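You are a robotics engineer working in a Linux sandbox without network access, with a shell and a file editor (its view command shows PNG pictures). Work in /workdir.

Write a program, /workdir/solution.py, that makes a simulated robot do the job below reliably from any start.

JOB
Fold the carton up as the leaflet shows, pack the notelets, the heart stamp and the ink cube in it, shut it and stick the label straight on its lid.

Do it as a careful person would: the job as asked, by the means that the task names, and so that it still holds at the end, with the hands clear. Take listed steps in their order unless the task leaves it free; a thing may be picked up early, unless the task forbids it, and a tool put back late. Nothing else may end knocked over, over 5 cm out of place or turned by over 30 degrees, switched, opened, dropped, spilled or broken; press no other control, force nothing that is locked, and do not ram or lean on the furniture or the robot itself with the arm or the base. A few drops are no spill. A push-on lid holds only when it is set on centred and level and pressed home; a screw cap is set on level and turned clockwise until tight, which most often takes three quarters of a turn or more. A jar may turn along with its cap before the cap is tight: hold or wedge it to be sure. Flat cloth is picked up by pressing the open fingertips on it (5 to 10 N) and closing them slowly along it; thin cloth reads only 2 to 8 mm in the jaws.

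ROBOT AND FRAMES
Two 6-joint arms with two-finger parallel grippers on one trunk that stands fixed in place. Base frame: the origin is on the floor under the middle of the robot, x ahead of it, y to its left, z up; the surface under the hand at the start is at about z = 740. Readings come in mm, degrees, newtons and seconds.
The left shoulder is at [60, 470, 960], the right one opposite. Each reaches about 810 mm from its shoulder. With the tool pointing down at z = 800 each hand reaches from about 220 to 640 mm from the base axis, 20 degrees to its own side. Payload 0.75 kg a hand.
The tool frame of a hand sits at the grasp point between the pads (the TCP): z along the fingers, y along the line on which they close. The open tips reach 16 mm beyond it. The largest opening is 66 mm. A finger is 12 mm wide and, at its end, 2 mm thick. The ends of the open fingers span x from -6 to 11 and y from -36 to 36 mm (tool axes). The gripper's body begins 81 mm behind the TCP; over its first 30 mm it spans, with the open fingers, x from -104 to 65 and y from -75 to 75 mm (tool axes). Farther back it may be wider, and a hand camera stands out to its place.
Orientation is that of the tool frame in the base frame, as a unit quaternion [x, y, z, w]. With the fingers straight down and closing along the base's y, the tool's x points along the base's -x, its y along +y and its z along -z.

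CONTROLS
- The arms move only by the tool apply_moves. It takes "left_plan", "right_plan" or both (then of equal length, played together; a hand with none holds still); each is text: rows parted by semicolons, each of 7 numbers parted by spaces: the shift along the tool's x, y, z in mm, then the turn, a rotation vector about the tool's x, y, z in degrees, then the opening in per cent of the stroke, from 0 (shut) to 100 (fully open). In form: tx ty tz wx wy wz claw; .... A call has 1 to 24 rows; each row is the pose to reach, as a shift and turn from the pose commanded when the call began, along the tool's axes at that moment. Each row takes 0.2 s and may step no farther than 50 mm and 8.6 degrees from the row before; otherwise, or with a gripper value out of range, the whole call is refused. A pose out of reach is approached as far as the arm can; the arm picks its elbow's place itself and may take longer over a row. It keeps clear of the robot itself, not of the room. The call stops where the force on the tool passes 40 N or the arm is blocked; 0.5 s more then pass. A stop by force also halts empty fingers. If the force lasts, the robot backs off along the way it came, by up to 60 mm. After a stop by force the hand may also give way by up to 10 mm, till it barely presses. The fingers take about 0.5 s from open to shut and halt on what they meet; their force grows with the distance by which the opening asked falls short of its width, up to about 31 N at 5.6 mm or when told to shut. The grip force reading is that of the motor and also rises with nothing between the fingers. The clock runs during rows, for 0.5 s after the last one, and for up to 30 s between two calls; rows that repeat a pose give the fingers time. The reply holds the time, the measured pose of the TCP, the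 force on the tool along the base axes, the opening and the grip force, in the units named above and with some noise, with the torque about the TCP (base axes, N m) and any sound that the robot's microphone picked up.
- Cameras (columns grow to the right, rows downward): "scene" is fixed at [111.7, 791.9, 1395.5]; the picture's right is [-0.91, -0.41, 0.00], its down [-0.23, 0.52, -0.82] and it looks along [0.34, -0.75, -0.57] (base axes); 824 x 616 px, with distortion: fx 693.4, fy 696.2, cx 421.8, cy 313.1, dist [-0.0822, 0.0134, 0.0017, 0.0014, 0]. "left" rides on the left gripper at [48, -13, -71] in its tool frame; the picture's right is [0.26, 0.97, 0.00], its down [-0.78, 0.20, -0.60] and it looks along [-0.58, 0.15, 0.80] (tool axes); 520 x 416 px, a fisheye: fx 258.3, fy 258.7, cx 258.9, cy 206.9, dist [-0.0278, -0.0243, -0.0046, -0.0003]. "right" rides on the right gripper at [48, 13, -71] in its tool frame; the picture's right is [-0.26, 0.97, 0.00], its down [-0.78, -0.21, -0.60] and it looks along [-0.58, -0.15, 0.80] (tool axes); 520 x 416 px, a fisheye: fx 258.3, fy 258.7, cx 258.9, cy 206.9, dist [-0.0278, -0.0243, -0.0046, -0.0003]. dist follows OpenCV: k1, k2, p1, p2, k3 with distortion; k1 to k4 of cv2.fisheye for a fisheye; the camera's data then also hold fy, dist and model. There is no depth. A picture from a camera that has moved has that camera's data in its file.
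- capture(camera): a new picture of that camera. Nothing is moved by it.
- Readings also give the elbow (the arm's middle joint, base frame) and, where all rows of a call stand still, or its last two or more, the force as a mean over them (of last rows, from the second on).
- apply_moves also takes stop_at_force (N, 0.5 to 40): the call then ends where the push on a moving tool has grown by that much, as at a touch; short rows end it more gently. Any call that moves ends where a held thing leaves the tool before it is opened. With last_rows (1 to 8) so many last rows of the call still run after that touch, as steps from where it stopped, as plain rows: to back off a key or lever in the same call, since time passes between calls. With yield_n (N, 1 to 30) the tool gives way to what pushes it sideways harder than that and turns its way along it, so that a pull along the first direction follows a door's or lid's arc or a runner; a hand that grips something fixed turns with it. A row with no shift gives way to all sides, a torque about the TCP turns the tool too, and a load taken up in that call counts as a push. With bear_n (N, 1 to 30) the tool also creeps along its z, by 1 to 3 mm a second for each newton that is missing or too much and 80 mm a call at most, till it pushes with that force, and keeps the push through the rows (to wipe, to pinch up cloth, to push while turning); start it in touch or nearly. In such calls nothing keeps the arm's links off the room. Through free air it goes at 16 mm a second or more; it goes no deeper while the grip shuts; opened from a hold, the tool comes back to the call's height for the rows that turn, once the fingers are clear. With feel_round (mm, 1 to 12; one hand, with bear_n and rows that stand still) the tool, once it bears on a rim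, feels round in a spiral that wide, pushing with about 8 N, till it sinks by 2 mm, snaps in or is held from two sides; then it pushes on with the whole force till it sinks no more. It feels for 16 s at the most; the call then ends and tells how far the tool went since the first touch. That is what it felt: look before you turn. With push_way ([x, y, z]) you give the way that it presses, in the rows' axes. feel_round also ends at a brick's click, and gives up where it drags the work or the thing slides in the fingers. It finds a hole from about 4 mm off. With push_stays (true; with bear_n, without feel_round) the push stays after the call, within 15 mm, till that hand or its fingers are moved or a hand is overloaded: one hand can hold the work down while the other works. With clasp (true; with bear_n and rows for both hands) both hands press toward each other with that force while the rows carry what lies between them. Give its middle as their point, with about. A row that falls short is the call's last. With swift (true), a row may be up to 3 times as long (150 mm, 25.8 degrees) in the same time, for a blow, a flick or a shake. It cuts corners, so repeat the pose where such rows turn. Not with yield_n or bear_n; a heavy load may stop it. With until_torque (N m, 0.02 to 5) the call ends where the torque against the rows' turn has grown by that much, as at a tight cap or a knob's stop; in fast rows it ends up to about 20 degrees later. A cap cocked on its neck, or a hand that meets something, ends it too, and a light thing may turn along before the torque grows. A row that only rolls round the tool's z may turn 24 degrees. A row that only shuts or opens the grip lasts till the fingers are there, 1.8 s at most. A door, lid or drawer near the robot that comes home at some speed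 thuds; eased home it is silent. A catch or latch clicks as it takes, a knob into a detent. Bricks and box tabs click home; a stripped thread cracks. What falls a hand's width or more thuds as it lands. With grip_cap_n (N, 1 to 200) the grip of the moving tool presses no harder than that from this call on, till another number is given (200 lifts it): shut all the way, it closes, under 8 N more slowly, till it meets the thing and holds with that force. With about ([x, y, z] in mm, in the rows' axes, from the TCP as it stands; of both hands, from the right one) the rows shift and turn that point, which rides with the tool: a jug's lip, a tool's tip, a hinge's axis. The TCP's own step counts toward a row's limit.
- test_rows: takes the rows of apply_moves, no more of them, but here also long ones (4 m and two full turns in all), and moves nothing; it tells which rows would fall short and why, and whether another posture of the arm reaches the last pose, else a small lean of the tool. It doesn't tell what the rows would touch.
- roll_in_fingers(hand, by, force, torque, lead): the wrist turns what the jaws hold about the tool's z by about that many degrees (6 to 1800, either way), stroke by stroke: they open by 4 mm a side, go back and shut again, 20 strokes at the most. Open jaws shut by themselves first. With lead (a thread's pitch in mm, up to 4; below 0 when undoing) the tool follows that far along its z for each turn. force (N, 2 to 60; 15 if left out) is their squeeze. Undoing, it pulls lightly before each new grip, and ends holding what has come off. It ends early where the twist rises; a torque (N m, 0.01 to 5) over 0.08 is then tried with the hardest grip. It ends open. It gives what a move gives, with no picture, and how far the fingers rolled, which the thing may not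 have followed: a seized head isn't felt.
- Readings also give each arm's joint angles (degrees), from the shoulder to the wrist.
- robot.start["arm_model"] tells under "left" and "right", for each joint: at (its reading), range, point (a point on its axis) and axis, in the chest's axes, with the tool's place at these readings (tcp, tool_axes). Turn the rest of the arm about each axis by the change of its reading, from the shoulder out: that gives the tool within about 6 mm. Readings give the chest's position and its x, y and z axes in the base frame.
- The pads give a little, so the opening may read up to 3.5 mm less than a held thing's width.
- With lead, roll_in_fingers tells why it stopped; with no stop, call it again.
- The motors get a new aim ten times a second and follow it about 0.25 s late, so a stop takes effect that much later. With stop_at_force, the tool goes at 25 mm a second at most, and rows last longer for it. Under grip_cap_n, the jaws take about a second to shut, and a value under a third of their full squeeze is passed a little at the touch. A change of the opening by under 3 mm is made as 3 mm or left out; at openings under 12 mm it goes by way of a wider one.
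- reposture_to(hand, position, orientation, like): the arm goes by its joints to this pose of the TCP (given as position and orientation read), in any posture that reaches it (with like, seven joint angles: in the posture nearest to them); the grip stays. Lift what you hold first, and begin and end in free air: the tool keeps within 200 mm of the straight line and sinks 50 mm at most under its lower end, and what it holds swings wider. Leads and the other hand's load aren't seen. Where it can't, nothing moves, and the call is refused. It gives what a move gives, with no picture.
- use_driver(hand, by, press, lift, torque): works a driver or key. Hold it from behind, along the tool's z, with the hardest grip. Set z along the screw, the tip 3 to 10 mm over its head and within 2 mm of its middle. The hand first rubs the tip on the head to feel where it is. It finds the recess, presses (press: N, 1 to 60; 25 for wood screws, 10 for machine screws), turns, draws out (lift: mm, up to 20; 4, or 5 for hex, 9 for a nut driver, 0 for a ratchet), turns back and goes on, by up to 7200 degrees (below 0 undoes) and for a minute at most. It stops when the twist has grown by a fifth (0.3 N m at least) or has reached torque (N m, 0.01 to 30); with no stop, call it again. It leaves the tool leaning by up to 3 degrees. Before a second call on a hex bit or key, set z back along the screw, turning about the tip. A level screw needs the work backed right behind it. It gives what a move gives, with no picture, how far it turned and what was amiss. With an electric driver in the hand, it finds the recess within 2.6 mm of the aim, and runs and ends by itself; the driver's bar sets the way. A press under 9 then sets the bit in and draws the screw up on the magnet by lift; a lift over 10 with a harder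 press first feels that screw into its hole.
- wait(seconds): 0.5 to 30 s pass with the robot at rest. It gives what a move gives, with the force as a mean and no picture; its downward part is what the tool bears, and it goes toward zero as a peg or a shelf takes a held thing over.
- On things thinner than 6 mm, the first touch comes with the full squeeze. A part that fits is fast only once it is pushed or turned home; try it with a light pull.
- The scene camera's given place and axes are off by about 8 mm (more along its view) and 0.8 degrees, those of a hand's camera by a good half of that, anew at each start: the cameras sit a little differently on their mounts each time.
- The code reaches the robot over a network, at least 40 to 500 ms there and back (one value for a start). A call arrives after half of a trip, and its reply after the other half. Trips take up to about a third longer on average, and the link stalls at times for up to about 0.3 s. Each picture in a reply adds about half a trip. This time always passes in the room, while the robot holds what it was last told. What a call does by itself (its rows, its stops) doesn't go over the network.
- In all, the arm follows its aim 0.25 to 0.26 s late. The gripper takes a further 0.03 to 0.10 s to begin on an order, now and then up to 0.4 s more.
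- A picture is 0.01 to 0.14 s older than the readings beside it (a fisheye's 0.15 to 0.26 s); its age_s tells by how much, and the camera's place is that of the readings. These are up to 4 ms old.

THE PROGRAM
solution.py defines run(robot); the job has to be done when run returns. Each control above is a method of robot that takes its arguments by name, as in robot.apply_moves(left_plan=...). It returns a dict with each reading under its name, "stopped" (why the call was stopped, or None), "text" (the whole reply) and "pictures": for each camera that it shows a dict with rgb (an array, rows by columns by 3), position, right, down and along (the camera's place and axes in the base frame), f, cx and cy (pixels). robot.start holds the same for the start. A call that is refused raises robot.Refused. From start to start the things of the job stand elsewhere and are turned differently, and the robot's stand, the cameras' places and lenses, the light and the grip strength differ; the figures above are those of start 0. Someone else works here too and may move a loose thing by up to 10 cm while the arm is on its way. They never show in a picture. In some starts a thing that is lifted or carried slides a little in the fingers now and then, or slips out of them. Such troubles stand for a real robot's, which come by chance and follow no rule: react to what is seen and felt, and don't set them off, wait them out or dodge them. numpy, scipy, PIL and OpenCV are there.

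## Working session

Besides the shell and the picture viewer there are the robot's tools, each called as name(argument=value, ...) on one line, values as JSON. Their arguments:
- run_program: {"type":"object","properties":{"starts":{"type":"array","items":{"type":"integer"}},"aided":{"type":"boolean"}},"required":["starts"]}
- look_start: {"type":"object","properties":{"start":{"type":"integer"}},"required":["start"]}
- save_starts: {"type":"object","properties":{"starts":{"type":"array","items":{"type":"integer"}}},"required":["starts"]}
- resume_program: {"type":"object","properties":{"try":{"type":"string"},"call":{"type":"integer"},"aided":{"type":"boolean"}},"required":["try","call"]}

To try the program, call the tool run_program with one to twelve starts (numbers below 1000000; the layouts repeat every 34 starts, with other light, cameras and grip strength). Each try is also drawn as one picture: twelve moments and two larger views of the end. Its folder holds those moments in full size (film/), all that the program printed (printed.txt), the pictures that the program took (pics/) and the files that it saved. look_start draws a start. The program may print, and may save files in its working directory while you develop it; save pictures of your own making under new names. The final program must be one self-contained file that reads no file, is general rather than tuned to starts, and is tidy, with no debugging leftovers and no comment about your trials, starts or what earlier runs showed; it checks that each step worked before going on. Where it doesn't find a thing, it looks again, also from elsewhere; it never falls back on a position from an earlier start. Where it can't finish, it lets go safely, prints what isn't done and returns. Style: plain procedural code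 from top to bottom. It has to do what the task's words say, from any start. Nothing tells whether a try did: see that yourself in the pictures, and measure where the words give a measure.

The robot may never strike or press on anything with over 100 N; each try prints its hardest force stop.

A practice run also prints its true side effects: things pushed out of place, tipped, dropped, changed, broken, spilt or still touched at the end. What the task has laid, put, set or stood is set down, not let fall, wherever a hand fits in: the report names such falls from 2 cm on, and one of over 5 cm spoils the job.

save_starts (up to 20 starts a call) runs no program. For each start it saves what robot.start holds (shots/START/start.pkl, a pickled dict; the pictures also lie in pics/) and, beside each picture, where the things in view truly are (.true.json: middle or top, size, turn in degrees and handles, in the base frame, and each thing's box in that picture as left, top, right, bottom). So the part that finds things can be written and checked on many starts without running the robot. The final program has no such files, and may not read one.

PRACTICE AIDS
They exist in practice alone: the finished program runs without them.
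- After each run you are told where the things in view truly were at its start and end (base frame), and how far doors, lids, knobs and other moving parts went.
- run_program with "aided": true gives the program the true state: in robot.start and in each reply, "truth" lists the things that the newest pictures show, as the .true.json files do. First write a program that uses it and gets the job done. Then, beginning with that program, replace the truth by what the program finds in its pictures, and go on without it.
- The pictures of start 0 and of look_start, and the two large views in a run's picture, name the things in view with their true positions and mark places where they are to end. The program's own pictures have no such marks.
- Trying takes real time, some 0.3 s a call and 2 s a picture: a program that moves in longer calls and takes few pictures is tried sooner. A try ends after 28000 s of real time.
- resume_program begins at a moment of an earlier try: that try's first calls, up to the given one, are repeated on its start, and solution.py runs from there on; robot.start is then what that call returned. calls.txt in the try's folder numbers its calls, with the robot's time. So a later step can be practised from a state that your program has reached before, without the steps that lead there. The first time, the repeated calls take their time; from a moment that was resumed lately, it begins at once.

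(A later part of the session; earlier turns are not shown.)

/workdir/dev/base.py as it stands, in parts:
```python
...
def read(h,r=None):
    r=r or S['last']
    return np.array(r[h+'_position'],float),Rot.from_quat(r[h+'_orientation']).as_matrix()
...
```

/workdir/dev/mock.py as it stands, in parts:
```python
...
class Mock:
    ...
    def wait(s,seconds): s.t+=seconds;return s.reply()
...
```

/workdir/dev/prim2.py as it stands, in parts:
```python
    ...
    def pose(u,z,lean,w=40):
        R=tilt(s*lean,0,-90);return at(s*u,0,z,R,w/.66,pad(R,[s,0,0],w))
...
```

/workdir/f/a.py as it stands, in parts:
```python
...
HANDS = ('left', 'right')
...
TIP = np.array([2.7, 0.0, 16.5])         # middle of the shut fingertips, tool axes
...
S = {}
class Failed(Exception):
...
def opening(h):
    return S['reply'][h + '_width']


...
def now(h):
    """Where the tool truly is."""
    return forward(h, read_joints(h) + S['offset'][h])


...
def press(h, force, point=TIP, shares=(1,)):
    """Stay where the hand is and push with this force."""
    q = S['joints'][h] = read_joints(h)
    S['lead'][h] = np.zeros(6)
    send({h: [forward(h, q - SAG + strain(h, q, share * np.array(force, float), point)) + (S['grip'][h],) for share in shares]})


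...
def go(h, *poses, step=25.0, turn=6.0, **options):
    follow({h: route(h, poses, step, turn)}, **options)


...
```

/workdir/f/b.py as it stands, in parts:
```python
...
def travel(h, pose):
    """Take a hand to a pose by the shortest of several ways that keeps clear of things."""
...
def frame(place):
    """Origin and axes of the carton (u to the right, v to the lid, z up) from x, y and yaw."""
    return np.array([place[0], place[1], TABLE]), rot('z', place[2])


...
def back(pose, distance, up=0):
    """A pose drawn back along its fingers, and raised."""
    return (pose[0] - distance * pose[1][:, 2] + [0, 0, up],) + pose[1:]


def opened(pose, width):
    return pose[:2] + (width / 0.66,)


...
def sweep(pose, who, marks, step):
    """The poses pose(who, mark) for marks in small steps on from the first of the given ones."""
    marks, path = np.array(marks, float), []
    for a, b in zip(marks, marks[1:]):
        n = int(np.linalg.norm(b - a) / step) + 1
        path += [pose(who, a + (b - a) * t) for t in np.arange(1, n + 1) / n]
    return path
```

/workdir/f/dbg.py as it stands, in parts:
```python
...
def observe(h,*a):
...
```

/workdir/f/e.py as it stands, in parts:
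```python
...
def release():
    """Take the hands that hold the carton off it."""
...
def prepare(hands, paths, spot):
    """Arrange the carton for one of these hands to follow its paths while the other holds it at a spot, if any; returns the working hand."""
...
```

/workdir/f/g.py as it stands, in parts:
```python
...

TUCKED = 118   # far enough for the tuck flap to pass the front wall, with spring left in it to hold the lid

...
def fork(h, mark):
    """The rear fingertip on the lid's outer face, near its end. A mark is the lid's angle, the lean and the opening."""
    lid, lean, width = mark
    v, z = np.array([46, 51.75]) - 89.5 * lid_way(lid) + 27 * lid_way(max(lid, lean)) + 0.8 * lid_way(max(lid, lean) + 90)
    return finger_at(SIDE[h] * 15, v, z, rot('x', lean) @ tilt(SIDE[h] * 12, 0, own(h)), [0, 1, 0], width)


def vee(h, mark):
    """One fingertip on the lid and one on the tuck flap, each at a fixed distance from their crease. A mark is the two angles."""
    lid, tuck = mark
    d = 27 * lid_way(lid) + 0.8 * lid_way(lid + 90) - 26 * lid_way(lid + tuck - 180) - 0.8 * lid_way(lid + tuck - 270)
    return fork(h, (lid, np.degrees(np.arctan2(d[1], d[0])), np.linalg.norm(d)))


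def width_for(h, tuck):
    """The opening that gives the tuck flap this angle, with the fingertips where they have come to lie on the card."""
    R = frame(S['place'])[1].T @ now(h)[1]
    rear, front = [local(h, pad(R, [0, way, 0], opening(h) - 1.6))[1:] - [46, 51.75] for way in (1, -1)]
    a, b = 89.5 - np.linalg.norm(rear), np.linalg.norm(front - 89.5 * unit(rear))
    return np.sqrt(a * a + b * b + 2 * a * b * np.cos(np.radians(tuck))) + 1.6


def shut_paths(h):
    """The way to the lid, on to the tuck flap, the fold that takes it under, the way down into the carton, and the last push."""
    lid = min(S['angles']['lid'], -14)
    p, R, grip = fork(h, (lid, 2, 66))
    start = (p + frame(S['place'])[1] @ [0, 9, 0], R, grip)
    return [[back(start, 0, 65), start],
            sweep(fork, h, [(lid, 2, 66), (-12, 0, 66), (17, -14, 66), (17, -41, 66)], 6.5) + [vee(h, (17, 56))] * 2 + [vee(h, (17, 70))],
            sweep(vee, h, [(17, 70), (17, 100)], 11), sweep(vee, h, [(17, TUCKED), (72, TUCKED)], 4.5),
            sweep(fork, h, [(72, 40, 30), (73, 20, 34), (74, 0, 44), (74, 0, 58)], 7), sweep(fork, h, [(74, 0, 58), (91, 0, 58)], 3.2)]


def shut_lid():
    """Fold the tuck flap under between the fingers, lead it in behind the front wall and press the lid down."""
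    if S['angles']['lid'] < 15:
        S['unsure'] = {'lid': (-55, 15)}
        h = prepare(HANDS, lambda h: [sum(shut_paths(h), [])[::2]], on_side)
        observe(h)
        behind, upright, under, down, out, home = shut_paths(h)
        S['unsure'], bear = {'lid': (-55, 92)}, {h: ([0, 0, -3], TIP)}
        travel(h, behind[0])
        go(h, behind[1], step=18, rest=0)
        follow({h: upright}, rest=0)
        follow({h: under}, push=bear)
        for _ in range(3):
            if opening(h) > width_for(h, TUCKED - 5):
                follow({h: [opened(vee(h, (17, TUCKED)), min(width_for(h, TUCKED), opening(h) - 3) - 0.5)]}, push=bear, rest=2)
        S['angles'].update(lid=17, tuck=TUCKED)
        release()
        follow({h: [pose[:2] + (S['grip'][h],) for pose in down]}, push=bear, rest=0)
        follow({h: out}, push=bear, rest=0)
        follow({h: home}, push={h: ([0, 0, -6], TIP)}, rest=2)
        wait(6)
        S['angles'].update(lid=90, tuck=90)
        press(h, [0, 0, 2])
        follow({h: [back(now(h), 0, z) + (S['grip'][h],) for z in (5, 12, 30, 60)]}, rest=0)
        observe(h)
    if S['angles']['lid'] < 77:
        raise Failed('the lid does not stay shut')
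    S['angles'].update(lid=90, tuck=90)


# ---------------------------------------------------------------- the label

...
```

```bash
cd /workdir/f; cat e.py
```

```text
# ---------------------------------------------------------------- the first look round

# Views as (mm ahead, mm to the hand's own side, height, lean to that side, lean ahead, the camera's side)
HIGH_VIEWS = [(-20, 110, 280, 0, 0, -90), (0, 130, 170, 15, 0, 0), (-20, 70, 160, 22, -12, -50)]
LOW_VIEWS = [(0, 40, 60, 22, 12, -55), (0, 30, 60, 28, -10, 50), (-10, 20, 60, 18, 30, 0)]
ASIDE = (-10, 310, 290, 0, 0, -90)


def view_pose(h, view, x=350, y=0):
    s, (ahead, aside, z, du, dv, az) = SIDE[h], view
    return over(x + ahead, y - s * aside, z, tilt(s * du, dv, 90 - s * (90 - az)))


def take_views(views, x=350, y=0):
    """Pictures from both hands in turn, while the other stands aside."""
    pics = []
    for h in HANDS:
        for pose in [view_pose(h, view, x, y) for view in views]:
            if is_free(h, pose):
                travel(h, pose)
                pics.append(look(h))
        travel(h, view_pose(h, ASIDE))
    return pics


def map_things(pics):
    for pic in pics:
        pic['pose'] = camera_pose(pic['hand'], pic['q'])
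    map_table(pics)
    for name in SIZE:
        search(name, pics)


def survey():
    """Find everything on the table, and measure the arms and the cameras on the flat blank."""
    pics, fitted, places = [], [], []
    for h in sorted(HANDS, key=lambda h: -abs(now(h)[0][1])):
        travel(h, view_pose(h, ASIDE))
        pics.append(look(h))
    pics += take_views(HIGH_VIEWS)
    for pic in pics:
        place = search_place(pic, {})[0]
        if place is not None and fit_rim(pic, place):
            fitted.append(pic)
            places.append(place)
    if min(sum(pic['hand'] == h for pic in fitted) for h in HANDS) < 2:
        raise Failed('the flat carton is not seen well')
    groups = [(np.median(places, 0), fitted)]
    place, misfit = calibrate(groups)
    if misfit > 2.5:
        raise Failed('the pictures of the flat carton do not agree')
    S['place'] = place
    map_things(pics)
    for pic in take_views(LOW_VIEWS, np.clip(place[0], 320, 400), np.clip(place[1], -80, 80)):
        found = search_place(pic, {}, place)[0]
        if found is not None and fit_rim(pic, found):
            if np.linalg.norm(found - place) > 14:
                place = found
                groups.append((place, []))
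            groups[-1][1].append(pic)
    S['place'], misfit = calibrate(groups)
    if misfit > 2.5:
        raise Failed('the pictures of the flat carton do not agree')
    map_things(pics)


# ---------------------------------------------------------------- watching the carton

def parked(h):
    return at(SIDE[h] * 190, 0, 150, tilt(SIDE[h] * 10, 0, own(h)), 100)


def front_view(h):
    return at(SIDE[h] * 150, -30, 130, tilt(SIDE[h] * 8, 0, -90), 100)


def visit(h, pose):
    """Travel to a view, unless the hand is about there or cannot be; True if it is there."""
    p, R = aim(h)
    if np.linalg.norm(p - pose[0]) < 25 and np.linalg.norm(to_vec(R.T @ pose[1])) < 8:
        return True
    for view in (pose, back(pose, 0, 50), (pose[0] + [50, 0, 20],) + pose[1:], (pose[0] + [-50, -SIDE[h] * 50, 20],) + pose[1:]):
        if is_free(h, view, 10):
            travel(h, view)
            return True
    return False


def observe(h, view=parked):
    """Look at the carton with one hand and update its place and angles; returns how far it has moved."""
    before = S['place']
    for pose in (view and view(h), front_view(h) if view is parked else parked(h), view_pose(h, HIGH_VIEWS[0])):
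        if pose and not visit(h, pose):
            continue
        pic = look(h)
        fit = track([pic], before, S['angles'], S['unsure'])
        if fit[2] < 0.75 or np.linalg.norm(fit[0] - before) > 12:
            found = search_place(pic, S['angles'], before)[0]
            if found is not None:
                fit = max(fit, track([pic], found, S['angles'], S['unsure']), key=lambda fit: fit[2])
        if fit[2] > 0.55:
            S['place'], S['angles'] = fit[:2]
            return np.linalg.norm((S['place'] - before) * [1, 1, 1.5])
    raise Failed('the carton does not look as it should')


# ---------------------------------------------------------------- holding the carton down and dragging it

def on_flap(h):
    return at(SIDE[h] * 143, 0, 4, tilt(SIDE[h] * 20, 0, own(h)), 100)


def on_base(h):
    return at(SIDE[h] * 17, -8, 4, tilt(SIDE[h] * 17, 0, 90 + SIDE[h] * 68), 0)


def on_side(h):
    return at(SIDE[h] * 73, -10, 32, tilt(0, -25, -90), 60)


def on_wall(h):
    return at(SIDE[h] * 32, -46, 32, tilt(SIDE[h] * 15, 0, own(h)), 50)


def on_outer(h):
    """The shut fingertips on a flat outer wall, with the hand turned to suit the arm and not the carton."""
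    origin, M = frame(S['place'])
    x, y, _ = origin + SIDE[h] * 112 * M[:, 0]
    return opened(over(x, y, 2.5, tilt(SIDE[h] * 15, np.clip((340 - x) / 8, -20, 15), own(h))), 0)


def on_floor(h):
    return at(SIDE[h] * 15, 0, 2.5, tilt(SIDE[h] * 12, 0, own(h)), 100 if max(S['angles']['front'], S['angles']['back']) < 20 else 66)


def on_floor_across(h):
    return at(0, 0, 2.5, tilt(0, 12 if S['place'][0] < 330 else -8, -90), 100)


def on_lid(h):
    return at(0, 0, 51, tilt(SIDE[h] * 5, 0, own(h)), 100)


def on_board(h):
    """The shut fingertips on a free part of the parts board, well away from the carton."""
    (centre, R, half), carton = S['things']['board'], cKDTree(carton_points())
    spots = sorted(product((-52, 52), (-115, -45, 45, 115)), key=lambda spot: 2 * abs(spot[1]) - carton.query(centre + R @ [*spot, half[2]])[0])
    for x, y, _ in (centre + R @ [*spot, 0] for spot in spots):
        for lean in (0, 20):
            pose = opened(over(x, y, BOARD[2] + 2, tilt(0, -lean, -90)), 0)
            if is_free(h, back(pose, 0, 8), 7) and is_free(h, back(pose, 25, 50), 7):
                return pose
    raise Failed('there is no room for a finger on the parts board')


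CLAMPS = (on_side, on_wall)


def touch(h, spot, force):
    """Bring a hand to a spot, watched by the other if that is free, and push down or clamp there."""
    if not S['holds']:
        visit(OTHER[h], parked(OTHER[h]))
    travel(h, back(spot(h), 25, 50))
    if not S['holds'] and observe(OTHER[h]) > 15:
        raise Failed('the carton has been moved')
    S['holds'][h], pose = spot, spot(h)
    go(h, back(pose, 0, 8), step=25, rest=0)
    go(h, pose, step=4, rest=0)
    if spot in CLAMPS:
        go(h, opened(pose, 0), rest=3, grip_cap_n=20)
        if spot is on_side and not 2 < opening(h) < 10:
            raise Failed('the side wall is not between the fingers')
    press(h, [0, 0, -force], shares=(0.25, 0.5, 0.75, 1))


def release():
    """Take the hands that hold the carton off it."""
    holds, S['holds'] = S['holds'], {}
    for h, spot in holds.items():
        press(h, [0, 0, 2])
        pose = now(h) + (55 if spot in CLAMPS else S['grip'][h],)
        if spot in CLAMPS:
            path = [back(pose, distance) for distance in (0, 0, 0, 8, 18, 32, 45)]
            path += [(path[-1][0] + SIDE[h] * aside * frame(S['place'])[1][:, 0],) + pose[1:] for aside in (15, 35)]
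        else:
            path = [back(pose, 0, z) for z in (5, 12, 30, 60)]
        follow({h: path}, rest=0, grip_cap_n=200)
    for h in holds:
        visit(h, parked(h))


def drag_ways():
    """The ways {hand: spot} to take hold of the carton for dragging it, and whether each can also turn it."""
    angles = S['angles']
    floors = [on_floor, on_floor_across] if angles['back'] < 20 else [on_floor]
    if angles['lid'] > 75:
        return [({h: on_lid}, False) for h in HANDS]
    if min(angles['left top'], angles['right top']) > 80:
        return [({h: spot}, True) for spot in CLAMPS for h in HANDS]
    if angles['front'] > 80:
        return [({h: on_wall}, True) for h in HANDS] + [({h: on_floor}, False) for h in HANDS]
    if box_gap(carton_points(), *S['things']['board']).min() < 4:
        return [({'left': spot, 'right': on_board}, False) for spot in floors + [on_outer]]
    return [(dict.fromkeys(HANDS, on_outer), True)] + [({h: spot}, False) for spot in floors for h in HANDS]


def drag(goal, way):
    """Slide the carton to a place."""
    release()
    forces = {h: {on_side: 1, on_wall: 1, on_lid: 8, on_board: 18}.get(spot, 11) for h, spot in way.items()}
    for h, spot in way.items():
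        touch(h, spot, forces[h])
    move, paths, push = goal - S['place'], {}, {}
    n = int(max(np.linalg.norm(move[:2]) / 12, abs(move[2]) / 3)) + 2
    turns, shifts = carried(S['place'] + np.outer(np.arange(1, n + 1) / n, move))
    for h in (h for h in way if way[h] is not on_board):
        p, R = now(h)
        paths[h] = [(M @ p + t, M @ R, S['grip'][h]) for M, t in zip(turns, shifts)]
        taut = SIDE[h] * 0.2 * frame(goal)[1][:, 0] * (way[h] is on_outer)
        push[h] = forces[h] * (0.3 * unit(paths[h][-1][0] - p + 1e-6) + taut - [0, 0, 1]), TIP
    follow(paths, push=push)
    S['place'] = goal
    release()
    observe(next(iter(way)))


# ---------------------------------------------------------------- choosing where the carton lies for a step

def carried(places):
    """The turns and shifts that take the carton from where it is to each of these places."""
    origin, M = frame(S['place'])
    turns = Rot.from_rotvec(places[:, 2:] * [0, 0, 1], degrees=True).as_matrix() @ M.T
    return turns, np.c_[places[:, :2], np.full(len(places), TABLE)] - turns @ origin


def joint_ease(needs, places):
    """For each place of the carton, the degrees that the joints have to spare on these paths [(hand, poses)]."""
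    turns, shifts = carried(places)
    ease = []
    for h, path in needs:
        p, R = [np.array([pose[k] for pose in path]) for k in (0, 1)]
        q, spare = postures(h, p @ turns.transpose(0, 2, 1) + shifts[:, None], turns[:, None] @ R)
        jump = abs(np.diff(q, axis=1)).max((1, 2), initial=0)
        ease.append(np.minimum(np.minimum(spare - 1.5, q[..., 4] / 2 - 4).min(1), 100 - jump))
    return np.min(ease, 0)


def hand_ease(needs, place):
    """The millimetres that the hands have to spare to the things round the carton, with the carton at this place."""
    (turn,), (shift,) = carried(place[None])
    balls = np.vstack([hand_at(h, pose) for h, path in needs for pose in path])
    return (clearance(balls[:, :3] @ turn.T + shift) - balls[:, 3]).min() - 4


def price(ease):
    return 20 * np.exp(-np.maximum(ease, -30) / 3)


def drag_plans():
    """The places that the carton may be dragged to, its own first, and for each the effort and the way of holding it."""
    yaws = np.r_[S['place'][2], np.arange(-130, -49, 10)]
    places = np.vstack([S['place'], np.stack(np.meshgrid(np.arange(260, 481, 12.0), np.arange(-200, 201, 16.0), yaws), -1).reshape(-1, 3)])
    ways, efforts = drag_ways(), []
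    for way, turns in ways:
        needs = holding(way)
        ease = joint_ease(needs, places)
        ease = np.minimum(ease, min(ease[0], hand_ease(needs, places[0])))
        efforts.append(price(2 * ease) + (3 if turns else np.where(places[:, 2] == yaws[0], 4, np.inf)))
    effort = np.min(efforts, 0) + np.linalg.norm((places - places[0]) * [1, 1, 2], axis=1) / 120
    return places, np.r_[0, effort[1:]], [ways[k][0] for k in np.argmin(efforts, 0)]


def holding(way):
    return [(h, [spot(h), back(spot(h), 25, 50)]) for h, spot in way.items() if spot is not on_board]


def best_place(needs, places, effort, ways, gap=2):
    """The cost of doing these paths at the best of the places, with this gap round the carton, and the number of that place."""
    joints, points, best = joint_ease(needs, places), carton_points()[::4], (np.inf, None)
    touching = (clearance(points) < 2).sum()
    for i in np.argsort(price(joints) + effort):
        if price(joints[i]) + effort[i] >= min(best[0], 200):
            break
        turns, shifts = carried(S['place'] + np.outer([0.15, 0.3, 0.5, 0.75, 1], places[i] - S['place']))
        moved = points @ turns.transpose(0, 2, 1) + shifts[:, None]
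        ease = min(joints[i], clearance(moved[-1]).min() - gap, moved[-1][moved[-1][:, 2] < TABLE + 5, 0].min() - S['table edge'] + 12)
        if price(ease) + effort[i] < best[0]:
            total = price(min(ease, hand_ease(needs + holding(ways[i] if i else {}), places[i]))) + effort[i]
            if total < best[0] and (clearance(moved) < 2).sum(1).max() <= touching + 1:
                best = total, i
    return best


def arrange(options, needs, extra=lambda option: 0):
    """Of several ways to do a step, pick the easiest and drag the carton to where it can be done; needs(option) gives its paths."""
    for attempt in range(5):
        (places, effort, ways), best = drag_plans(), (200, None, None)
        effort[1:] += 2 * attempt
        for option in sorted(options, key=extra):
            if extra(option) < best[0]:
                cost, i = best_place(needs(option), places, effort, ways)
                best = min(best, (cost + extra(option), i, option), key=lambda plan: plan[0])
        cost, i, option = best
        if cost > 14 and attempt == 0:
            # First bring the carton to where it has room and can be turned.
            turning = dict.fromkeys(HANDS, on_outer) if S['angles']['front'] < 80 else drag_ways()[0][0]
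            i = best_place(holding(turning), places, effort / 4, ways, 14)[1] or i
        if i is None:
            break
        if i == 0:
            return option
        drag(places[i], ways[i])
    raise Failed('the carton cannot be brought to a place with room for this')


def prepare(hands, paths, spot):
    """Arrange the carton for one of these hands to follow its paths while the other holds it at a spot, if any; returns the working hand."""
    holds = {h: {OTHER[h]: spot} if spot else {} for h in hands}
    h = arrange(hands, lambda h: [(h, path) for path in paths(h)] + holding(holds[h]), lambda h: 2 * (S['holds'] != holds[h]))
    if S['holds'] != holds[h]:
        release()
        if spot:
            touch(OTHER[h], spot, 5 if spot is on_side else 21)
    return h
```

```bash
cd /workdir/f; cat dbg.py; cat b; cat lg; cat x2.py
```

```text
# ---------------------------------------------------------------- development aids
import pickle, os, sys, time
np.set_printoptions(precision=1, suppress=True, linewidth=220)
HIGH = 100; MOCK = False; RESUME = None; STOP = 99; TRUE = {}; LOG = []; QUIET = False
def short(n): return ''.join(w[0] for w in n.split()) if ' ' in n else n[:2]
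def long_name(n): return n[7:].replace(' wall top',' top').replace(' lid wing',' wing').replace(' wall','').replace(' flap','')
def true_place(truth):
    T={t['name']:t for t in truth or []}
    K={'carton':(0,0),'carton front wall':(0,-46),'carton back wall':(0,46),'carton left outer wall':(-75.7,0),'carton right outer wall':(75.7,0)}
    N=[n for n in T if n in K]
    if 'carton' not in T and len(N)<2: return None
    if 'carton' in T and len(N)<3: return np.r_[T['carton']['centre'][:2],T['carton']['yaw']]
    A=np.array([K[n] for n in N],float);B=np.array([T[n].get('pivot',T[n]['centre'])[:2] for n in N])
    a=(A-A.mean(0))@[1,1j];b=(B-B.mean(0))@[1,1j];yaw=np.angle((b*a.conj()).sum())
    if 'carton' in T: yaw=np.radians(T['carton']['yaw']+np.clip((np.degrees(yaw)-T['carton']['yaw']+180)%360-180,-.5,.5))
    c=B.mean(0)@[1,1j]-np.exp(1j*yaw)*(A.mean(0)@[1,1j])
    return np.array([c.real,c.imag,np.degrees(yaw)])
class Spy:
    def __init__(s,robot): s.r=robot;s.start=robot.start;s.Refused=robot.Refused;s.n=0;s.truth=robot.start.get('truth');s.t=0
    def __getattr__(s,name):
        f=getattr(s.r,name)
        def g(**kw):
            r=f(**kw);s.n+=1;s.truth=r.get('truth');s.t=r.get('time',s.t)
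            TRUE.update({t['name']:t for t in s.truth or []})
            if not MOCK and 'left_position' in r and S.get('offset'):
                old=S['reply'];S['reply']=r;o,M=frame(S['place'])
                say('   %d %s %s'%(s.n,[fr.f_code.co_name for fr in frames()][::-1][-3:],' '.join('%s%s e%s w%.1f g%.0f f%s'%(h[0],local(h),M.T@(now(h)[0]+now(h)[1]@TIP-aim(h)[0]-aim(h)[1]@TIP),opening(h),r[h+'_grip_force'],np.array(r[h+'_ft_force']).round()) for h in HANDS if local(h)[2]<HIGH))+' '+' '.join('%s=%.0f'%(short(long_name(t['name'])),t['now']) for t in s.truth or [] if 'now' in t and t['name'].startswith('carton') and abs(t['now'])>3),False);S['reply']=old
            for k in r:
                if not k.startswith(('left_','right_','chest','left joints','right joints')) and k not in('text','time','truth','pictures','taken','stops so far') and r[k]: say('   NOTE %d %s %s'%(s.n,k,str(r[k])[:150]),k!='heard' or r[k]!='click')
            return r
        return g
def frames():
    f=sys._getframe(2)
    while f:
        if f.f_code.co_name not in('g','send','follow','wrapped','<module>','insist','run','_run','<lambda>') and f.f_globals is globals(): yield f
        f=f.f_back
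_print=print
def say(text,loud=True):
    if loud: _print(text)
    if not MOCK:
        with open('log.txt','a') as f: f.write(text+'\n')
TROUBLES=[0,3]
def print(*a):
    say(' '.join(map(str,a)))
    if a[0]=='Trouble:' and not MOCK:
        TROUBLES[0]+=1
        if TROUBLES[0]>=TROUBLES[1]: raise SystemExit
_track,_observe,_insist,_run,_spot_thing,_calibrate,_best_place,_drag,_look,_label_in_hand,_slid,_find_top=track,observe,insist,run,spot_thing,calibrate,best_place,drag,look,label_in_hand,slid,find_top
LAST={}
def track(pics,place,angles,unsure):
    fit=_track(pics,place,angles,unsure);LAST['q']=fit[2]
    pickle.dump(dict(pic={k:v for k,v in pics[0].items() if k not in('rgb','pink','light','card','hidden','small')},place=place,angles=angles,unsure=unsure,fit=fit,truth=S['robot'].truth),open('trk_%d.pkl'%S['robot'].n,'wb'))
    return fit
def look(h):
    pic=_look(h);pic['n']=S['robot'].n;return pic
def observe(h,*a):
    if MOCK:
        view=a[0] if a else parked
        if view: visit(h,view(h))
        look(h);return 0
    try: return _observe(h,*a)
    finally:
        t=S['robot'].truth or [];p=true_place(t);T={long_name(x['name']):x['now'] for x in t if 'now' in x and x['name'].startswith('carton')}
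        bad={k for k in T if k in S['angles'] and abs(T[k]-S['angles'][k])>7}
        e=None if p is None else S['place']-p
        say(' [%d] %s q%.2f %s e%s %s'%(S['robot'].n,h[0],LAST.get('q',0),S['place'].round().astype(int),e,' '.join('%s %.0f/%.0f'%(short(k),S['angles'][k],T.get(k,np.nan)) for k in NAMES if k in S['unsure'] or k in bad)),not QUIET or LAST.get('q',0)<.7 or bool(bad&set(S['unsure'])))
def spot_thing(pic,name,*a):
    ok=_spot_thing(pic,name,*a)
    if ok and name in TRUE: say('   spot %s %.2f e%s'%(name,LAST['like'],(S['things'][name][0]-TRUE[name]['centre'])),bool(a))
    elif not ok: say('   no %s %.2f [%d]'%(name,LAST['like'],pic['n']),bool(a))
    return ok
def find_top(pic,name,z,low,high):
    if MOCK: return np.r_[(np.array(low)+high)/2,z,S['place'][2]],.9
    r=_find_top(pic,name,z,low,high);LAST['like']=r[1];say('   top %s %s %.2f [%d] true %s'%(name,r[0],r[1],pic['n'],{k:TRUE[name].get(k) for k in('centre','yaw','tilt')} if name in TRUE else ''),False)
    pickle.dump(dict(pic={k:v for k,v in pic.items() if k not in('rgb','pink','light','card','hidden','small')},args=(name,z,low,high),r=r),open('top_%d_%s.pkl'%(pic['n'],name[:3]),'wb'));return r
def calibrate(groups):
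    r=_calibrate(groups);p=true_place(list(TRUE.values()))
    print('   cal',[len(g[1]) for g in groups],'misfit %.1f'%r[1],r[0],'e',None if p is None else r[0]-p);return r
def best_place(*a):
    r=_best_place(*a);LAST.setdefault('costs',[]).append(r[0]);return r
def drag(goal,way):
    print('   drag',S['place'].round(),'->',goal.round(),' '.join(h[0]+':'+f.__name__[3:] for h,f in way.items()),'cost %.0f'%min(LAST['costs']));LAST['costs']=[];_drag(goal,way)
def label_in_hand(h,style):
    r=_label_in_hand(h,style) if not MOCK else (style,0,57);print('   in hand',style,r,'%.2f'%LAST.get('like',0));return r
def slid(h,name,style):
    r=_slid(h,name,style);print('   slid',style,r,'%.2f'%LAST.get('like',0));return r
COUNT=[0]
def insist(step,*a):
    k=COUNT[0];COUNT[0]+=1;R=S['robot']
    if RESUME and k<RESUME[1]: return
    if k>=STOP: raise SystemExit
    if not MOCK: pickle.dump(dict({key:v for key,v in S.items() if key not in('robot','reply','holds')},n=R.n,holds={h:f.__name__ for h,f in S['holds'].items()},reply={key:v for key,v in S['reply'].items() if key!='pictures'}),open('mark_%d.pkl'%k,'wb'))
    t0=time.process_time();LAST['costs']=[];n0=R.n;TROUBLES[0]=0
    if not MOCK: print('#%d'%k,step.__name__,*a,'call',R.n,'t %.0f'%R.t)
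    _insist(step,*a)
    if MOCK: print('#%d'%k,step.__name__,*a,'t %.0f'%R.t,'cpu %.0f'%(time.process_time()-t0),'cost %.0f'%min(LAST['costs'][-2:] or [0]),list(S['holds']))
_begin=begin
def begin(robot):
    _begin(robot) if not RESUME else S.update(robot=robot)
    if RESUME:
        st=pickle.load(open('/workdir/runs/%s/mark_%d.pkl'%RESUME,'rb'));robot.n=st.pop('n');S.update(st)
        if 'hold' in st: S['holds']=dict([st['hold']] if st['hold'] else [])
        S['holds']={h:globals()[f] for h,f in S['holds'].items()}
def run(robot):
    if MOCK: exec(open('/workdir/f/fake.py').read(),globals())
    try: _run(Spy(robot))
    except SystemExit: pass
    if not MOCK: print('end call',S['robot'].n,'t %.0f'%S['robot'].t)
_width_for=width_for
def width_for(h,t):
    r=_width_for(h,t);say('   width for %d: %.1f now %.1f'%(t,r,opening(h)),False);return r
cd /workdir/f; cat a.py b.py c.py d.py e.py g.py dbg.py > ../solution.py; echo "$1" >> ../solution.py; python3 -m pyflakes ../solution.py 2>/dev/null | head; python3 -c "exec(open('/workdir/solution.py').read())"
#!/bin/bash
# lg RUN FROM TO : compact log
awk -v a=$2 -v b=$3 '{n=$1; gsub(/[^0-9]/,"",n)} $1 ~ /^[0-9]+$/ {cur=$1+0} cur>=a && cur<=b' /workdir/runs/$1/log.txt | sed "s/[][']//g" | sed -E 's/ (rt|ri|ro|rfe|rbe|lfe|lbe|lt|lo|fr|ba|lw|rw)=(8[3-9]|9[0-5])//g; s/  +/ /g' | grep -v "look, look\|NOTE [0-9]* stopped in" | cut -c1-220
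HIGH=150
def snap(h): S['robot'].capture(camera=h)
def shut_lid():
    S['unsure'] = {'lid': (-55, -20)}
    h = prepare(['left'], lambda h: [sum(shut_paths(h), [])[::2]], on_side)
    observe(h)
    behind, under, down, home = shut_paths(h)
    travel(h, behind[0])
    go(h, behind[1], step=18, rest=0)
    follow({h: under[:13]});snap(h)
    follow({h: under[13:18]});snap(h)
    follow({h: under[18:]});snap(h)
    wait(1)
    for t in (135,145,155):
        follow({h: [vee(h,(18,t,30,29))]*3});snap(h)
    wait(3)
    follow({h: [vee(h,(18,126,28,27))]*3});snap(h)
    follow({h: [opened(vee(h,(18,126,28,27)),66)]*3});snap(h)
    raise SystemExit
```

```bash
cd /workdir/f; ./lg 070_start65 746 770 | grep -v "visit, travel" | cut -c1-170 | sed -E 's/ r7[0-9]\.[0-9]* .* g1[0-9] f[^a-z]*/ /' | head -24; echo; ./lg 071_start65 746 770 | grep -v "visit, travel" | sed -E 's/ r7[0-9]\.[0-9]* .* g1[0-9] f[^a-z]*/ /'| cut -c1-170 | head -24
```

```text
 746 drag, drag, release l-109.2 -28.4 70.4 e 0.2 -0.5 0.7 w36.9 g0 f 3. -7. -3. li=95 li=-41
 749 l q0.83 368 43 -72 e-1.4 0.1 -0.4 li -41/nan
 750 prepare, touch, travel r 70.9 -20.1 109.1 e-2. 0.5 4.3 w39.9 g0 f-3. -7. 2. li=-41 tu=63
 752 l q0.81 368 43 -72 e-1.9 -0.4 -0.5 li -41/-41
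 753 prepare, touch, go r71.3 -9.3 44.4 e-1.7 0.7 4.4 w39.9 g0 f-4. -7. 2. li=-41 li=95
 754 prepare, touch, go r70.5 -8.3 36. e-2.5 1.7 4. w39.9 g0 f-3. -5. 2. li=-41 li=95
 755 prepare, touch, go r71.1 -7.4 35.6 e-1.9 2.6 3.6 w5.7 g20 f-1. -0. 4. li=-41 li=95
 756 prepare, touch, press r71.2 -7.5 35.5 e 0.1 -0.1 -0. w5.7 g21 f2. 5. 5. li=-41 li=95
 758 l q0.84 367 47 -72 e-1.6 -0.1 -0.4 li -41/-41
 759 shut_lid, travel r75.2 -8.1 35.5 e 0.1 -0.2 -0. w5.7 g20 f 0. -2. 3. tu=63 li=-41
 760 shut_lid, go l-14. 80.8 91.7 e 1. -1.6 0.5 w65.7 g0 f 0. -0. 3. r75.3 -8.2 35.5 e 0.2 -0.4 -0. w5.7 g20 f-1. -2. 2. li=-41 tu=63
 761 shut_lid l-16.7 11.6 123.3 e-1.7 0.4 -2.3 w44.8 g1 f10. -8. -3. r75.3 -8.3 35.5 e 0.2 -0.4 -0. w5.7 g20 f 0. -1. 4. tu=70 li=19
 762 shut_lid l-16.7 9.8 109.6 e -1.7 -10.6 -2.5 w17.5 g2 f-5. 5. 1. r75.5 -8.3 35.5 e 0.4 -0.4 -0. w5.7 g21 f 0. -0. 0. tu=141 li=29
 NOTE 762 stopped stopped in row 10 (left hand): the held thing left the tool; the commanded pose is now the measured one
 763 shut_lid, restate l-16.6 10.6 109.7 e-1.6 -9.8 -2.4 w15.2 g2 f 3. -5. 3. r75.5 -8.3 35.5 e 0.4 -0.4 -0. w5.7 g21 f1. 0. 0. tu=146 li=28
 764 shut_lid, restate l-16.5 10.8 109.7 e-1.5 -9.6 -2.4 w15.2 g1 f 3. -5. 3. r75.6 -8.1 35.5 e 0.5 -0.2 -0. w5.7 g20 f3. 6. 5. tu=146 li=28
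 765 shut_lid l-16.7 12.2 109.5 e-1.7 -8.2 -2.6 w15.2 g1 f-1. -2. -1. r75.6 -8.1 35.5 e 0.5 -0.2 -0. w5.7 g20 f3. 5. 4. tu=147 li=27
 766 shut_lid, release, press l-16.7 12.8 109.7 e-1.7 -7.6 -2.4 w15.2 g1 f-1. -2. -0. r75.4 -8.1 35.5 e-0.1 0. -0. w5.7 g20 f-0. -2. -0. tu=147 li=27
 767 shut_lid, release l-16.1 14.2 111.3 e-1.1 -6.2 -0.8 w15.2 g2 f 2. -3. -1. r112.5 -25.7 77. e1.6 1.4 0.7 w36.9 g0 f 5. 8. -4. tu=146 li=25
 769 shut_lid l-15.7 -20.9 58.6 e-0.7 -0.5 -3.2 w19.0 g2 f-2. 8. 4. tu=139 li=76 li=95
 770 shut_lid l-14.3 -30.1 54.9 e0.7 7.7 9.1 w43.7 g0 f-6. 10. 21. tu=100 li=79 li=95

 746 drag, drag, release l-109.7 -28.6 70.7 e-0.2 -0.6 0.6 w36.9 g0 f 4. -7. -4. li=95 li=-41
 749 l q0.82 368 43 -72 e-1.2 -0.1 -0.5 li -42/nan
 750 prepare, touch, travel r 71.6 -20. 108.5 e-1.3 0.5 3.7 w39.9 g0 f-4. -8. 1. li=-41 tu=63
 752 l q0.81 368 43 -72 e-1.6 -0.1 -0.3 li -41/-41
 753 prepare, touch, go r72. -9.1 44.4 e-1. 0.9 4.4 w39.9 g0 f-4. -8. 2. li=-41 li=95
 754 prepare, touch, go r70.2 -6.8 37.4 e-2.8 3.2 5.4 w39.9 g0 f-1. -1. 3. li=-41 li=95
 755 prepare, touch, go r70.7 -6.8 36.5 e-2.3 3.2 4.5 w5.7 g20 f-2. -3. 3. li=-41 li=95
 756 prepare, touch, press r70.8 -7.1 36.5 e 0.1 -0.2 -0. w5.7 g20 f-1. -2. 3. li=-41 li=95
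 758 l q0.84 367 47 -73 e-1.3 -0.4 -0.7 li -41/-41
 759 shut_lid, travel r75. -6.8 36.5 e 0.2 -0.3 -0. w5.7 g20 f 0. -1. 3. tu=63 li=-41
 760 shut_lid, go l-13.9 80.7 91.2 e 1.1 -2.1 0.3 w65.7 g0 f 0. -0. 3. r75. -6.8 36.5 e 0.2 -0.3 -0. w5.7 g20 f 0. -1. 3. li=-41 tu=63
 761 shut_lid l-16.9 12. 123.2 e-1.9 0.8 -2.4 w44.8 g0 f11. -8. -1. r75. -6.9 36.5 e 0.2 -0.4 -0. w5.7 g21 f-0. -0. 3. tu=71 li=18
 762 shut_lid l-24.2 34.7 104.3 e-9.2 14.2 -7.8 w14.4 g0 f 7. -9. -2. r74.9 -7. 36.5 e 0.1 -0.5 -0. w5.7 g21 f-1. 0. 3. tu=160 li=6
 763 shut_lid l-21.6 23.6 104.8 e-6.6 3.2 -7.3 w14.4 g2 f 6. -4. -3. r75.2 -7. 36.4 e 0.4 -0.5 -0.1 w5.7 g20 f-1. -1. 5. tu=159 li=17
 764 shut_lid, release, press l-21.5 23.5 105. e-6.5 3.1 -7.1 w14.4 g2 f 6. -4. -3. r75.2 -6.9 36.5 e0. 0.1 0.1 w5.7 g20 f-1. -0. -2. tu=159 li=17
 765 shut_lid, release l-17.6 17.9 110.4 e-2.6 -2.5 -1.7 w14.4 g0 f 3. -2. -2. r112.7 -23.6 78.5 e1.9 2.4 1.2 w36.9 g0 f 6. 10. -4. tu=158 li=4
 767 shut_lid l-16. -31.4 69.3 e-1. 11.4 -0.4 w42.9 g1 f-3. 6. 2. li=66 tu=112 li=95
 768 shut_lid l-18.1 -39.9 66.1 e-3.1 3. -3.7 w57.8 g1 f 6. -8. -2. li=69 tu=104 li=95
 769 shut_lid l-20.7 -44.9 50.5 e-5.7 0.6 -1. w57.8 g0 f-4. 6. 14. li=91 tu=96 li=95
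 770 shut_lid, wait l-20.3 -44.8 50.5 e-5.3 0.7 -1. w57.8 g0 f-3. 6. 13. li=91 tu=96 li=95
```

```bash
cd /workdir/f; cp g.py old/g_1910.py; python3 - <<'E'
s=open('g.py').read()
a=s.index("def shut_paths(h):"); b=s.index("# ---------------------------------------------------------------- the label")
new='''def shut_paths(h):
    """The way to the lid, on to the tuck flap, the fold that takes it under, the way down into the carton, off the flap, and the last push."""
    lid = min(S['angles']['lid'], -14)
    p, R, grip = fork(h, (lid, 2, 66))
    start = (p + frame(S['place'])[1] @ [0, 9, 0], R, grip)
    return [[back(start, 0, 65), start],
            sweep(fork, h, [(lid, 2, 66), (-12, 0, 66), (17, -14, 66), (17, -41, 66)], 6.5) + [vee(h, (17, 56))] * 2,
            sweep(vee, h, [(17, 56), (17, 116)], 8), sweep(vee, h, [(17, TUCKED), (72, TUCKED)], 4.5),
            sweep(fork, h, [(72, 45, 26), (73, 20, 34), (74, 0, 44), (74, 0, 58)], 7), sweep(fork, h, [(74, 0, 58), (91, 0, 58)], 3.2)]


def fold_under(h, path):
    """Squeeze the tuck flap toward the lid while pushing down, so that the two do not slip out of the fingers."""
    for force in (7, 9, 11):
        follow({h: path[:1]}, rest=0, push={h: ([0, 0, -3], TIP)})
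        bear = {h: ([0, 0, -force], TIP)}
        follow({h: path[1:]}, push=bear)
        for _ in range(3):
            if 18 < width_for(h, TUCKED - 4) < opening(h):
                follow({h: [opened(vee(h, (17, TUCKED)), min(width_for(h, TUCKED), opening(h) - 3) - 0.5)]}, push=bear, rest=2)
        if opening(h) < width_for(h, TUCKED - 8):
            follow({h: [vee(h, (17, TUCKED))[:2] + (S['grip'][h],)]}, push={h: ([0, 0, -3], TIP)})
            return
        follow({h: [opened(path[0], 60)] * 3})
    raise Failed('the tuck flap slips out of the fingers')


def shut_lid():
    """Fold the tuck flap under between the fingers, lead it in behind the front wall and press the lid down."""
    if S['angles']['lid'] < 15:
        S['unsure'] = {'lid': (-55, 15)}
        h = prepare(HANDS, lambda h: [sum(shut_paths(h), [])[::2]], on_side)
        observe(h)
        behind, upright, under, down, out, home = shut_paths(h)
        S['unsure'], bear = {'lid': (-55, 92)}, {h: ([0, 0, -3], TIP)}
        travel(h, behind[0])
        go(h, behind[1], step=18, rest=0)
        follow({h: upright}, rest=0)
        fold_under(h, under)
        S['angles'].update(lid=17, tuck=TUCKED)
        release()
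        follow({h: [pose[:2] + (S['grip'][h],) for pose in down]}, push=bear, rest=0)
        follow({h: out}, push=bear, rest=0)
        follow({h: home}, push={h: ([0, 0, -6], TIP)}, rest=2)
        wait(6)
        S['angles'].update(lid=90, tuck=90)
        press(h, [0, 0, 2])
        follow({h: [back(now(h), 0, z) + (S['grip'][h],) for z in (5, 12, 30, 60)]}, rest=0)
        observe(h)
    if S['angles']['lid'] < 77:
        raise Failed('the lid does not stay shut')
    S['angles'].update(lid=90, tuck=90)


'''
s=s[:a]+new+s[b:]
s=s.replace("TUCKED = 118 ","TUCKED = 130 ")
open('g.py','w').write(s)
E
cat > x3.py <<'E'
_follow=follow
def follow(paths,rest=1,push={},**o):
    if sys._getframe(1).f_code.co_name=='shut_lid' and len(paths)==1 and len(list(paths.values())[0])in(12,13):
        (h,p),=paths.items()
        for i in range(0,len(p),4): _follow({h:p[i:i+4]},0,push,**o)
    else: _follow(paths,rest,push,**o)
E
./b "$(cat x3.py)
HIGH=140;TROUBLES[1]=1;STOP=20;RESUME=('066_start65',19)"
```

```text
(no output)
```

resume_program(try="066_start65", call=735, aided=true)

```text
start 65: the program ran to its end; ended at 1379 s after 52 calls; force stops 0; side effects: none; picture: runs/073_start65/film.png
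truly, at the start (base frame, mm): carton middle [363.0, 65.0, 741.0], turned -106.0 degrees; notelets middle [319.0, -191.0, 756.0], turned -67.0 degrees; carton inside top [367.0, 64.0, 742.0], turned -106.0 degrees; heart stamp middle [408.0, -171.0, 758.0], turned -78.0 degrees; ink cube middle [479.0, -131.0, 757.0], turned -65.0 degrees; label middle [402.0, 399.0, 815.0], turned -60.0 degrees; gift box parts board middle [400.0, -164.0, 744.0], turned -71.0 degrees; carton left outer wall middle [390.0, 163.0, 741.0], turned to -0.0 degrees (shut 90.0, open 0.0); carton left wall top middle [397.0, 189.0, 741.0], turned to -0.0 degrees (shut 90.0, open 0.0); carton left inner wall middle [405.0, 215.0, 741.0], turned to -0.0 degrees (shut 90.0, open 0.0); carton left front ear middle [321.0, 173.0, 741.0], turned to -0.0 degrees (shut 90.0, open 0.0); carton right inner wall middle [322.0, -84.0, 741.0], turned to -0.0 degrees (shut 90.0, open 0.0); carton left back ear middle [455.0, 136.0, 741.0], turned to 0.0 degrees (shut 90.0, open 0.0); carton right wall top middle [329.0, -58.0, 741.0], turned to -0.0 degrees (shut 90.0, open 0.0); carton front wall middle [295.0, 84.0, 741.0], turned to -0.0 degrees (shut 90.0, open 0.0); carton right back ear middle [405.0, -43.0, 741.0], turned to 0.0 degrees (shut 90.0, open 0.0)
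truly, at the end (base frame, mm): label middle [402.0, 399.0, 815.0], turned -60.0 degrees; carton left wall top middle [341.0, 118.0, 791.0], turned to 84.8 degrees (shut 90.0, open 0.0); carton right wall top middle [372.0, -26.0, 791.0], turned to 87.8 degrees (shut 90.0, open 0.0); gift box parts board middle [400.0, -164.0, 743.0], turned -71.0 degrees; carton left outer wall middle [340.0, 121.0, 766.0], turned to 89.5 degrees (shut 90.0, open 0.0); carton right outer wall middle [372.0, -28.0, 766.0], turned to 89.4 degrees (shut 90.0, open 0.0); carton left lid wing middle [342.0, 113.0, 771.0], turned to 88.8 degrees (shut 90.0, open 0.0); carton left inner wall middle [341.0, 116.0, 767.0], turned to 94.3 degrees (shut 90.0, open 0.0); carton right lid wing middle [370.0, -20.0, 771.0], turned to 88.8 degrees (shut 90.0, open 0.0); carton right inner wall middle [371.0, -23.0, 767.0], turned to 91.4 degrees (shut 90.0, open 0.0); carton lid middle [356.0, 46.0, 789.0], turned to 91.4 degrees (shut 90.0, open 0.0); carton back wall middle [401.0, 56.0, 766.0], turned to 91.2 degrees (shut 90.0, open 0.0); carton front wall middle [311.0, 37.0, 766.0], turned to 89.3 degrees (shut 90.0, open 0.0); label feeder middle [443.0, 423.0, 777.0], turned -60.0 degrees; gift box leaflet middle [697.0, 33.0, 873.0], turned -95.0 degrees
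truly, parts that move: carton left outer wall turns from 90 (shut) to 0 (open) degrees: -0 at the start, -0 to 89.5 on the way, 89.5 at the end; carton left wall top turns from 90 (shut) to 0 (open) degrees: -0 at the start, -0 to 85 on the way, 84.8 at the end; carton left inner wall turns from 90 (shut) to 0 (open) degrees: -0 at the start, -0 to 94.3 on the way, 94.3 at the end; carton left front ear turns from 90 (shut) to 0 (open) degrees: -0 at the start, -0 to 89.4 on the way, 89.4 at the end; carton right inner wall turns from 90 (shut) to 0 (open) degrees: -0 at the start, -0 to 92.3 on the way, 91.4 at the end; carton left back ear turns from 90 (shut) to 0 (open) degrees: 0 at the start, 0 to 0 on the way, 0 at the end; carton right wall top turns from 90 (shut) to 0 (open) degrees: -0 at the start, -0 to 88.7 on the way, 87.8 at the end; carton front wall turns from 90 (shut) to 0 (open) degrees: -0 at the start, -0 to 89.7 on the way, 89.3 at the end
#19 shut_lid call 735 t 0
   drag [340.  28. -72.] -> [356.  40. -80.] r:wall cost 3
 [738] l q0.85 [339  28 -72] e[-1.7 -0.1 -0. ] li -42/-41
 [748] r q0.81 [359  39 -80] e[ 0.3 -0.2 -0.2] li -42/nan
 [752] l q0.84 [357  40 -80] e[-1.4  0.1 -0.4] li -41/-40
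 [758] l q0.84 [358  45 -80] e[-0.2  0.4  0.1] li -41/-40
   NOTE 769 stopped stopped in row 3 (left hand): the held thing left the tool; the commanded pose is now the measured one
   NOTE 769 stopped in row 3 (left hand) the held thing left the tool; the commanded pose is now the measured one
 [787] l q0.85 [356  47 -79] e[-0.4  0.8 -0.8] li 90/nan
end call 787 t 1379
```

```bash
cd /workdir/f; ./lg 073_start65 758 790 | grep -v "visit, travel" | sed -E 's/ r7[0-9]\.[0-9]* .* g[12][0-9] f[^a-z]*/ /'| cut -c1-170
```

```text
 759 shut_lid, travel r 75.3 -10. 33.7 e 0.5 -0.3 -0.2 w5.7 g20 f-1. -0. 3. tu=63 li=-40
 760 shut_lid, go l-16. 81.4 90.4 e-1. -1.5 -0.5 w65.7 g0 f 1. -0. 4. r 75.3 -10. 33.7 e 0.5 -0.3 -0.2 w5.7 g20 f-1. -1. 3. li=-40 tu=63
 761 shut_lid l-16.8 14.3 128.1 e-1.8 2.4 -0.6 w47.5 g0 f-11. 7. 1. r 75.2 -10. 33.7 e 0.4 -0.2 -0.2 w5.7 g21 f-1. -1. 3. tu=63 li=15
 762 shut_lid, fold_under l-17. 11.3 119.5 e-2. -0.1 -7.6 w44.8 g1 f 14. -10. -3. r 75.2 -10. 33.7 e 0.4 -0.2 -0.2 w5.7 g21 f-0. -1. 3. tu=74 li=20
 763 shut_lid, fold_under l-17.2 14.3 122.8 e-2.2 -0.1 6.8 w30.0 g3 f 4. -1. 14. r 75.7 -10.1 33.7 e 0.8 -0.3 -0.2 w5.7 g20 f 0. -0. 3. tu=98 li=20
 width for 126: 22.4 now 30.0
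 width for 130: 21.0 now 30.0
 764 shut_lid, fold_under l-16.9 18.1 124.3 e-1.9 1.4 10.4 w21.7 g4 f 1. 2. 16. tu=110 li=18
 width for 126: 18.5 now 21.7
 width for 130: 17.4 now 21.7
 765 shut_lid, fold_under l-16.8 17.9 124.3 e-1.8 1.2 10.5 w20.9 g18 f 1. 0. 17. tu=110 li=17
 width for 126: 18.0 now 20.9
 width for 122: 19.1 now 20.9
 766 shut_lid, fold_under l-16.3 14.4 126.9 e-1.3 3. -0.2 w60.0 g0 f-9. 7. 0. r 75.8 -10. 33.7 e 0.9 -0.2 -0.2 w5.7 g20 f-0. -2. 5. tu=67 li=13
 767 shut_lid, fold_under l-16. 14.3 125.2 e-1. 2.9 -1.9 w46.0 g0 f-3. 3. 3. r 75.8 -10. 33.7 e 0.9 -0.2 -0.2 w5.7 g20 f-2. -3. 4. tu=68 li=17
 768 shut_lid, fold_under l-17. 14.4 121.9 e-2. 0. 5.9 w30.8 g3 f 3. -1. 14. tu=97 li=21
 width for 126: 23.2 now 30.8
 width for 130: 21.7 now 30.8
 769 shut_lid, fold_under l-17. 14.6 117.1 e-2. -2.2 3.2 w20.5 g1 f-3. 2. -1. tu=125 li=22
 NOTE 769 stopped stopped in row 3 (left hand): the held thing left the tool; the commanded pose is now the measured one
 770 shut_lid, fold_under, restate l-17. 14.4 116.8 e-2. -2.3 3. w20.5 g1 f0. 0. 7. tu=126 li=22
 771 shut_lid, fold_under, restate l-17. 14.5 116.5 e-2. -2.2 2.7 w20.5 g0 f 1. -1. 6. tu=126 li=22
 width for 126: 21.5 now 20.5
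 width for 126: 21.5 now 20.5
 width for 122: 22.9 now 20.5
 772 shut_lid, fold_under l-17. 14.7 117.3 e-2. -2. 3.5 w20.9 g2 f-5. 5. -0. tu=125 li=21
 773 shut_lid, release, press l-17.1 14.9 117.6 e-2.1 -1.9 3.8 w20.5 g1 f-6. 5. 1. tu=125 li=21
 774 shut_lid, release l-16.9 15.5 118. e-1.9 -1.3 4.2 w20.9 g2 f-5. 5. 1. r111.5 -28.6 74.5 e0.3 0.2 0. w36.9 g0 f 4. 9. -4. tu=124 li=21
 776 shut_lid l-17.3 -3.7 100. e-2.3 -3.6 -2.6 w21.3 g2 f 7. -9. -1. tu=130 li=40 li=94
 777 shut_lid l-16.9 -14.7 86.9 e-1.9 -1.8 -0.1 w20.9 g2 f-0. -1. 4. tu=129 li=53 li=94
 778 shut_lid l-16.3 -22.7 65.9 e-1.3 -2.1 -2.5 w21.3 g3 f-0. 0. 4. tu=127 li=71 li=94
 779 shut_lid l-16.3 -23.7 60.8 e-1.3 -2. -2.7 w21.3 g2 f 0. -1. 4. tu=127 li=75 li=94
 780 shut_lid l-18.4 -40.9 65.8 e-3.4 2. -4. w57.8 g1 f 7. -7. -2. tu=100 li=76 li=94
 781 shut_lid l-19.4 -45.6 49.7 e-4.4 -0.1 -1.8 w57.4 g0 f-2. 6. 14. tu=88 li=91 li=94
 782 shut_lid, wait l-18.9 -45.3 49.7 e-3.9 0.2 -1.7 w57.4 g0 f-3. 5. 14. tu=88 li=91 li=94
 783 shut_lid, press l-16.9 -45.1 51.4 e1.9 0.3 1.7 w57.4 g0 f-2. 2. -1. tu=88 li=91 li=94
 784 shut_lid l-16.4 -44.5 112.4 e0.5 0.5 1. w57.4 g0 f 2. -1. -5. li=91 tu=88 li=94
 787 l q0.85 356 47 -79 e-0.4 0.8 -0.8 li 90/nan
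end call 787 t 1379
```

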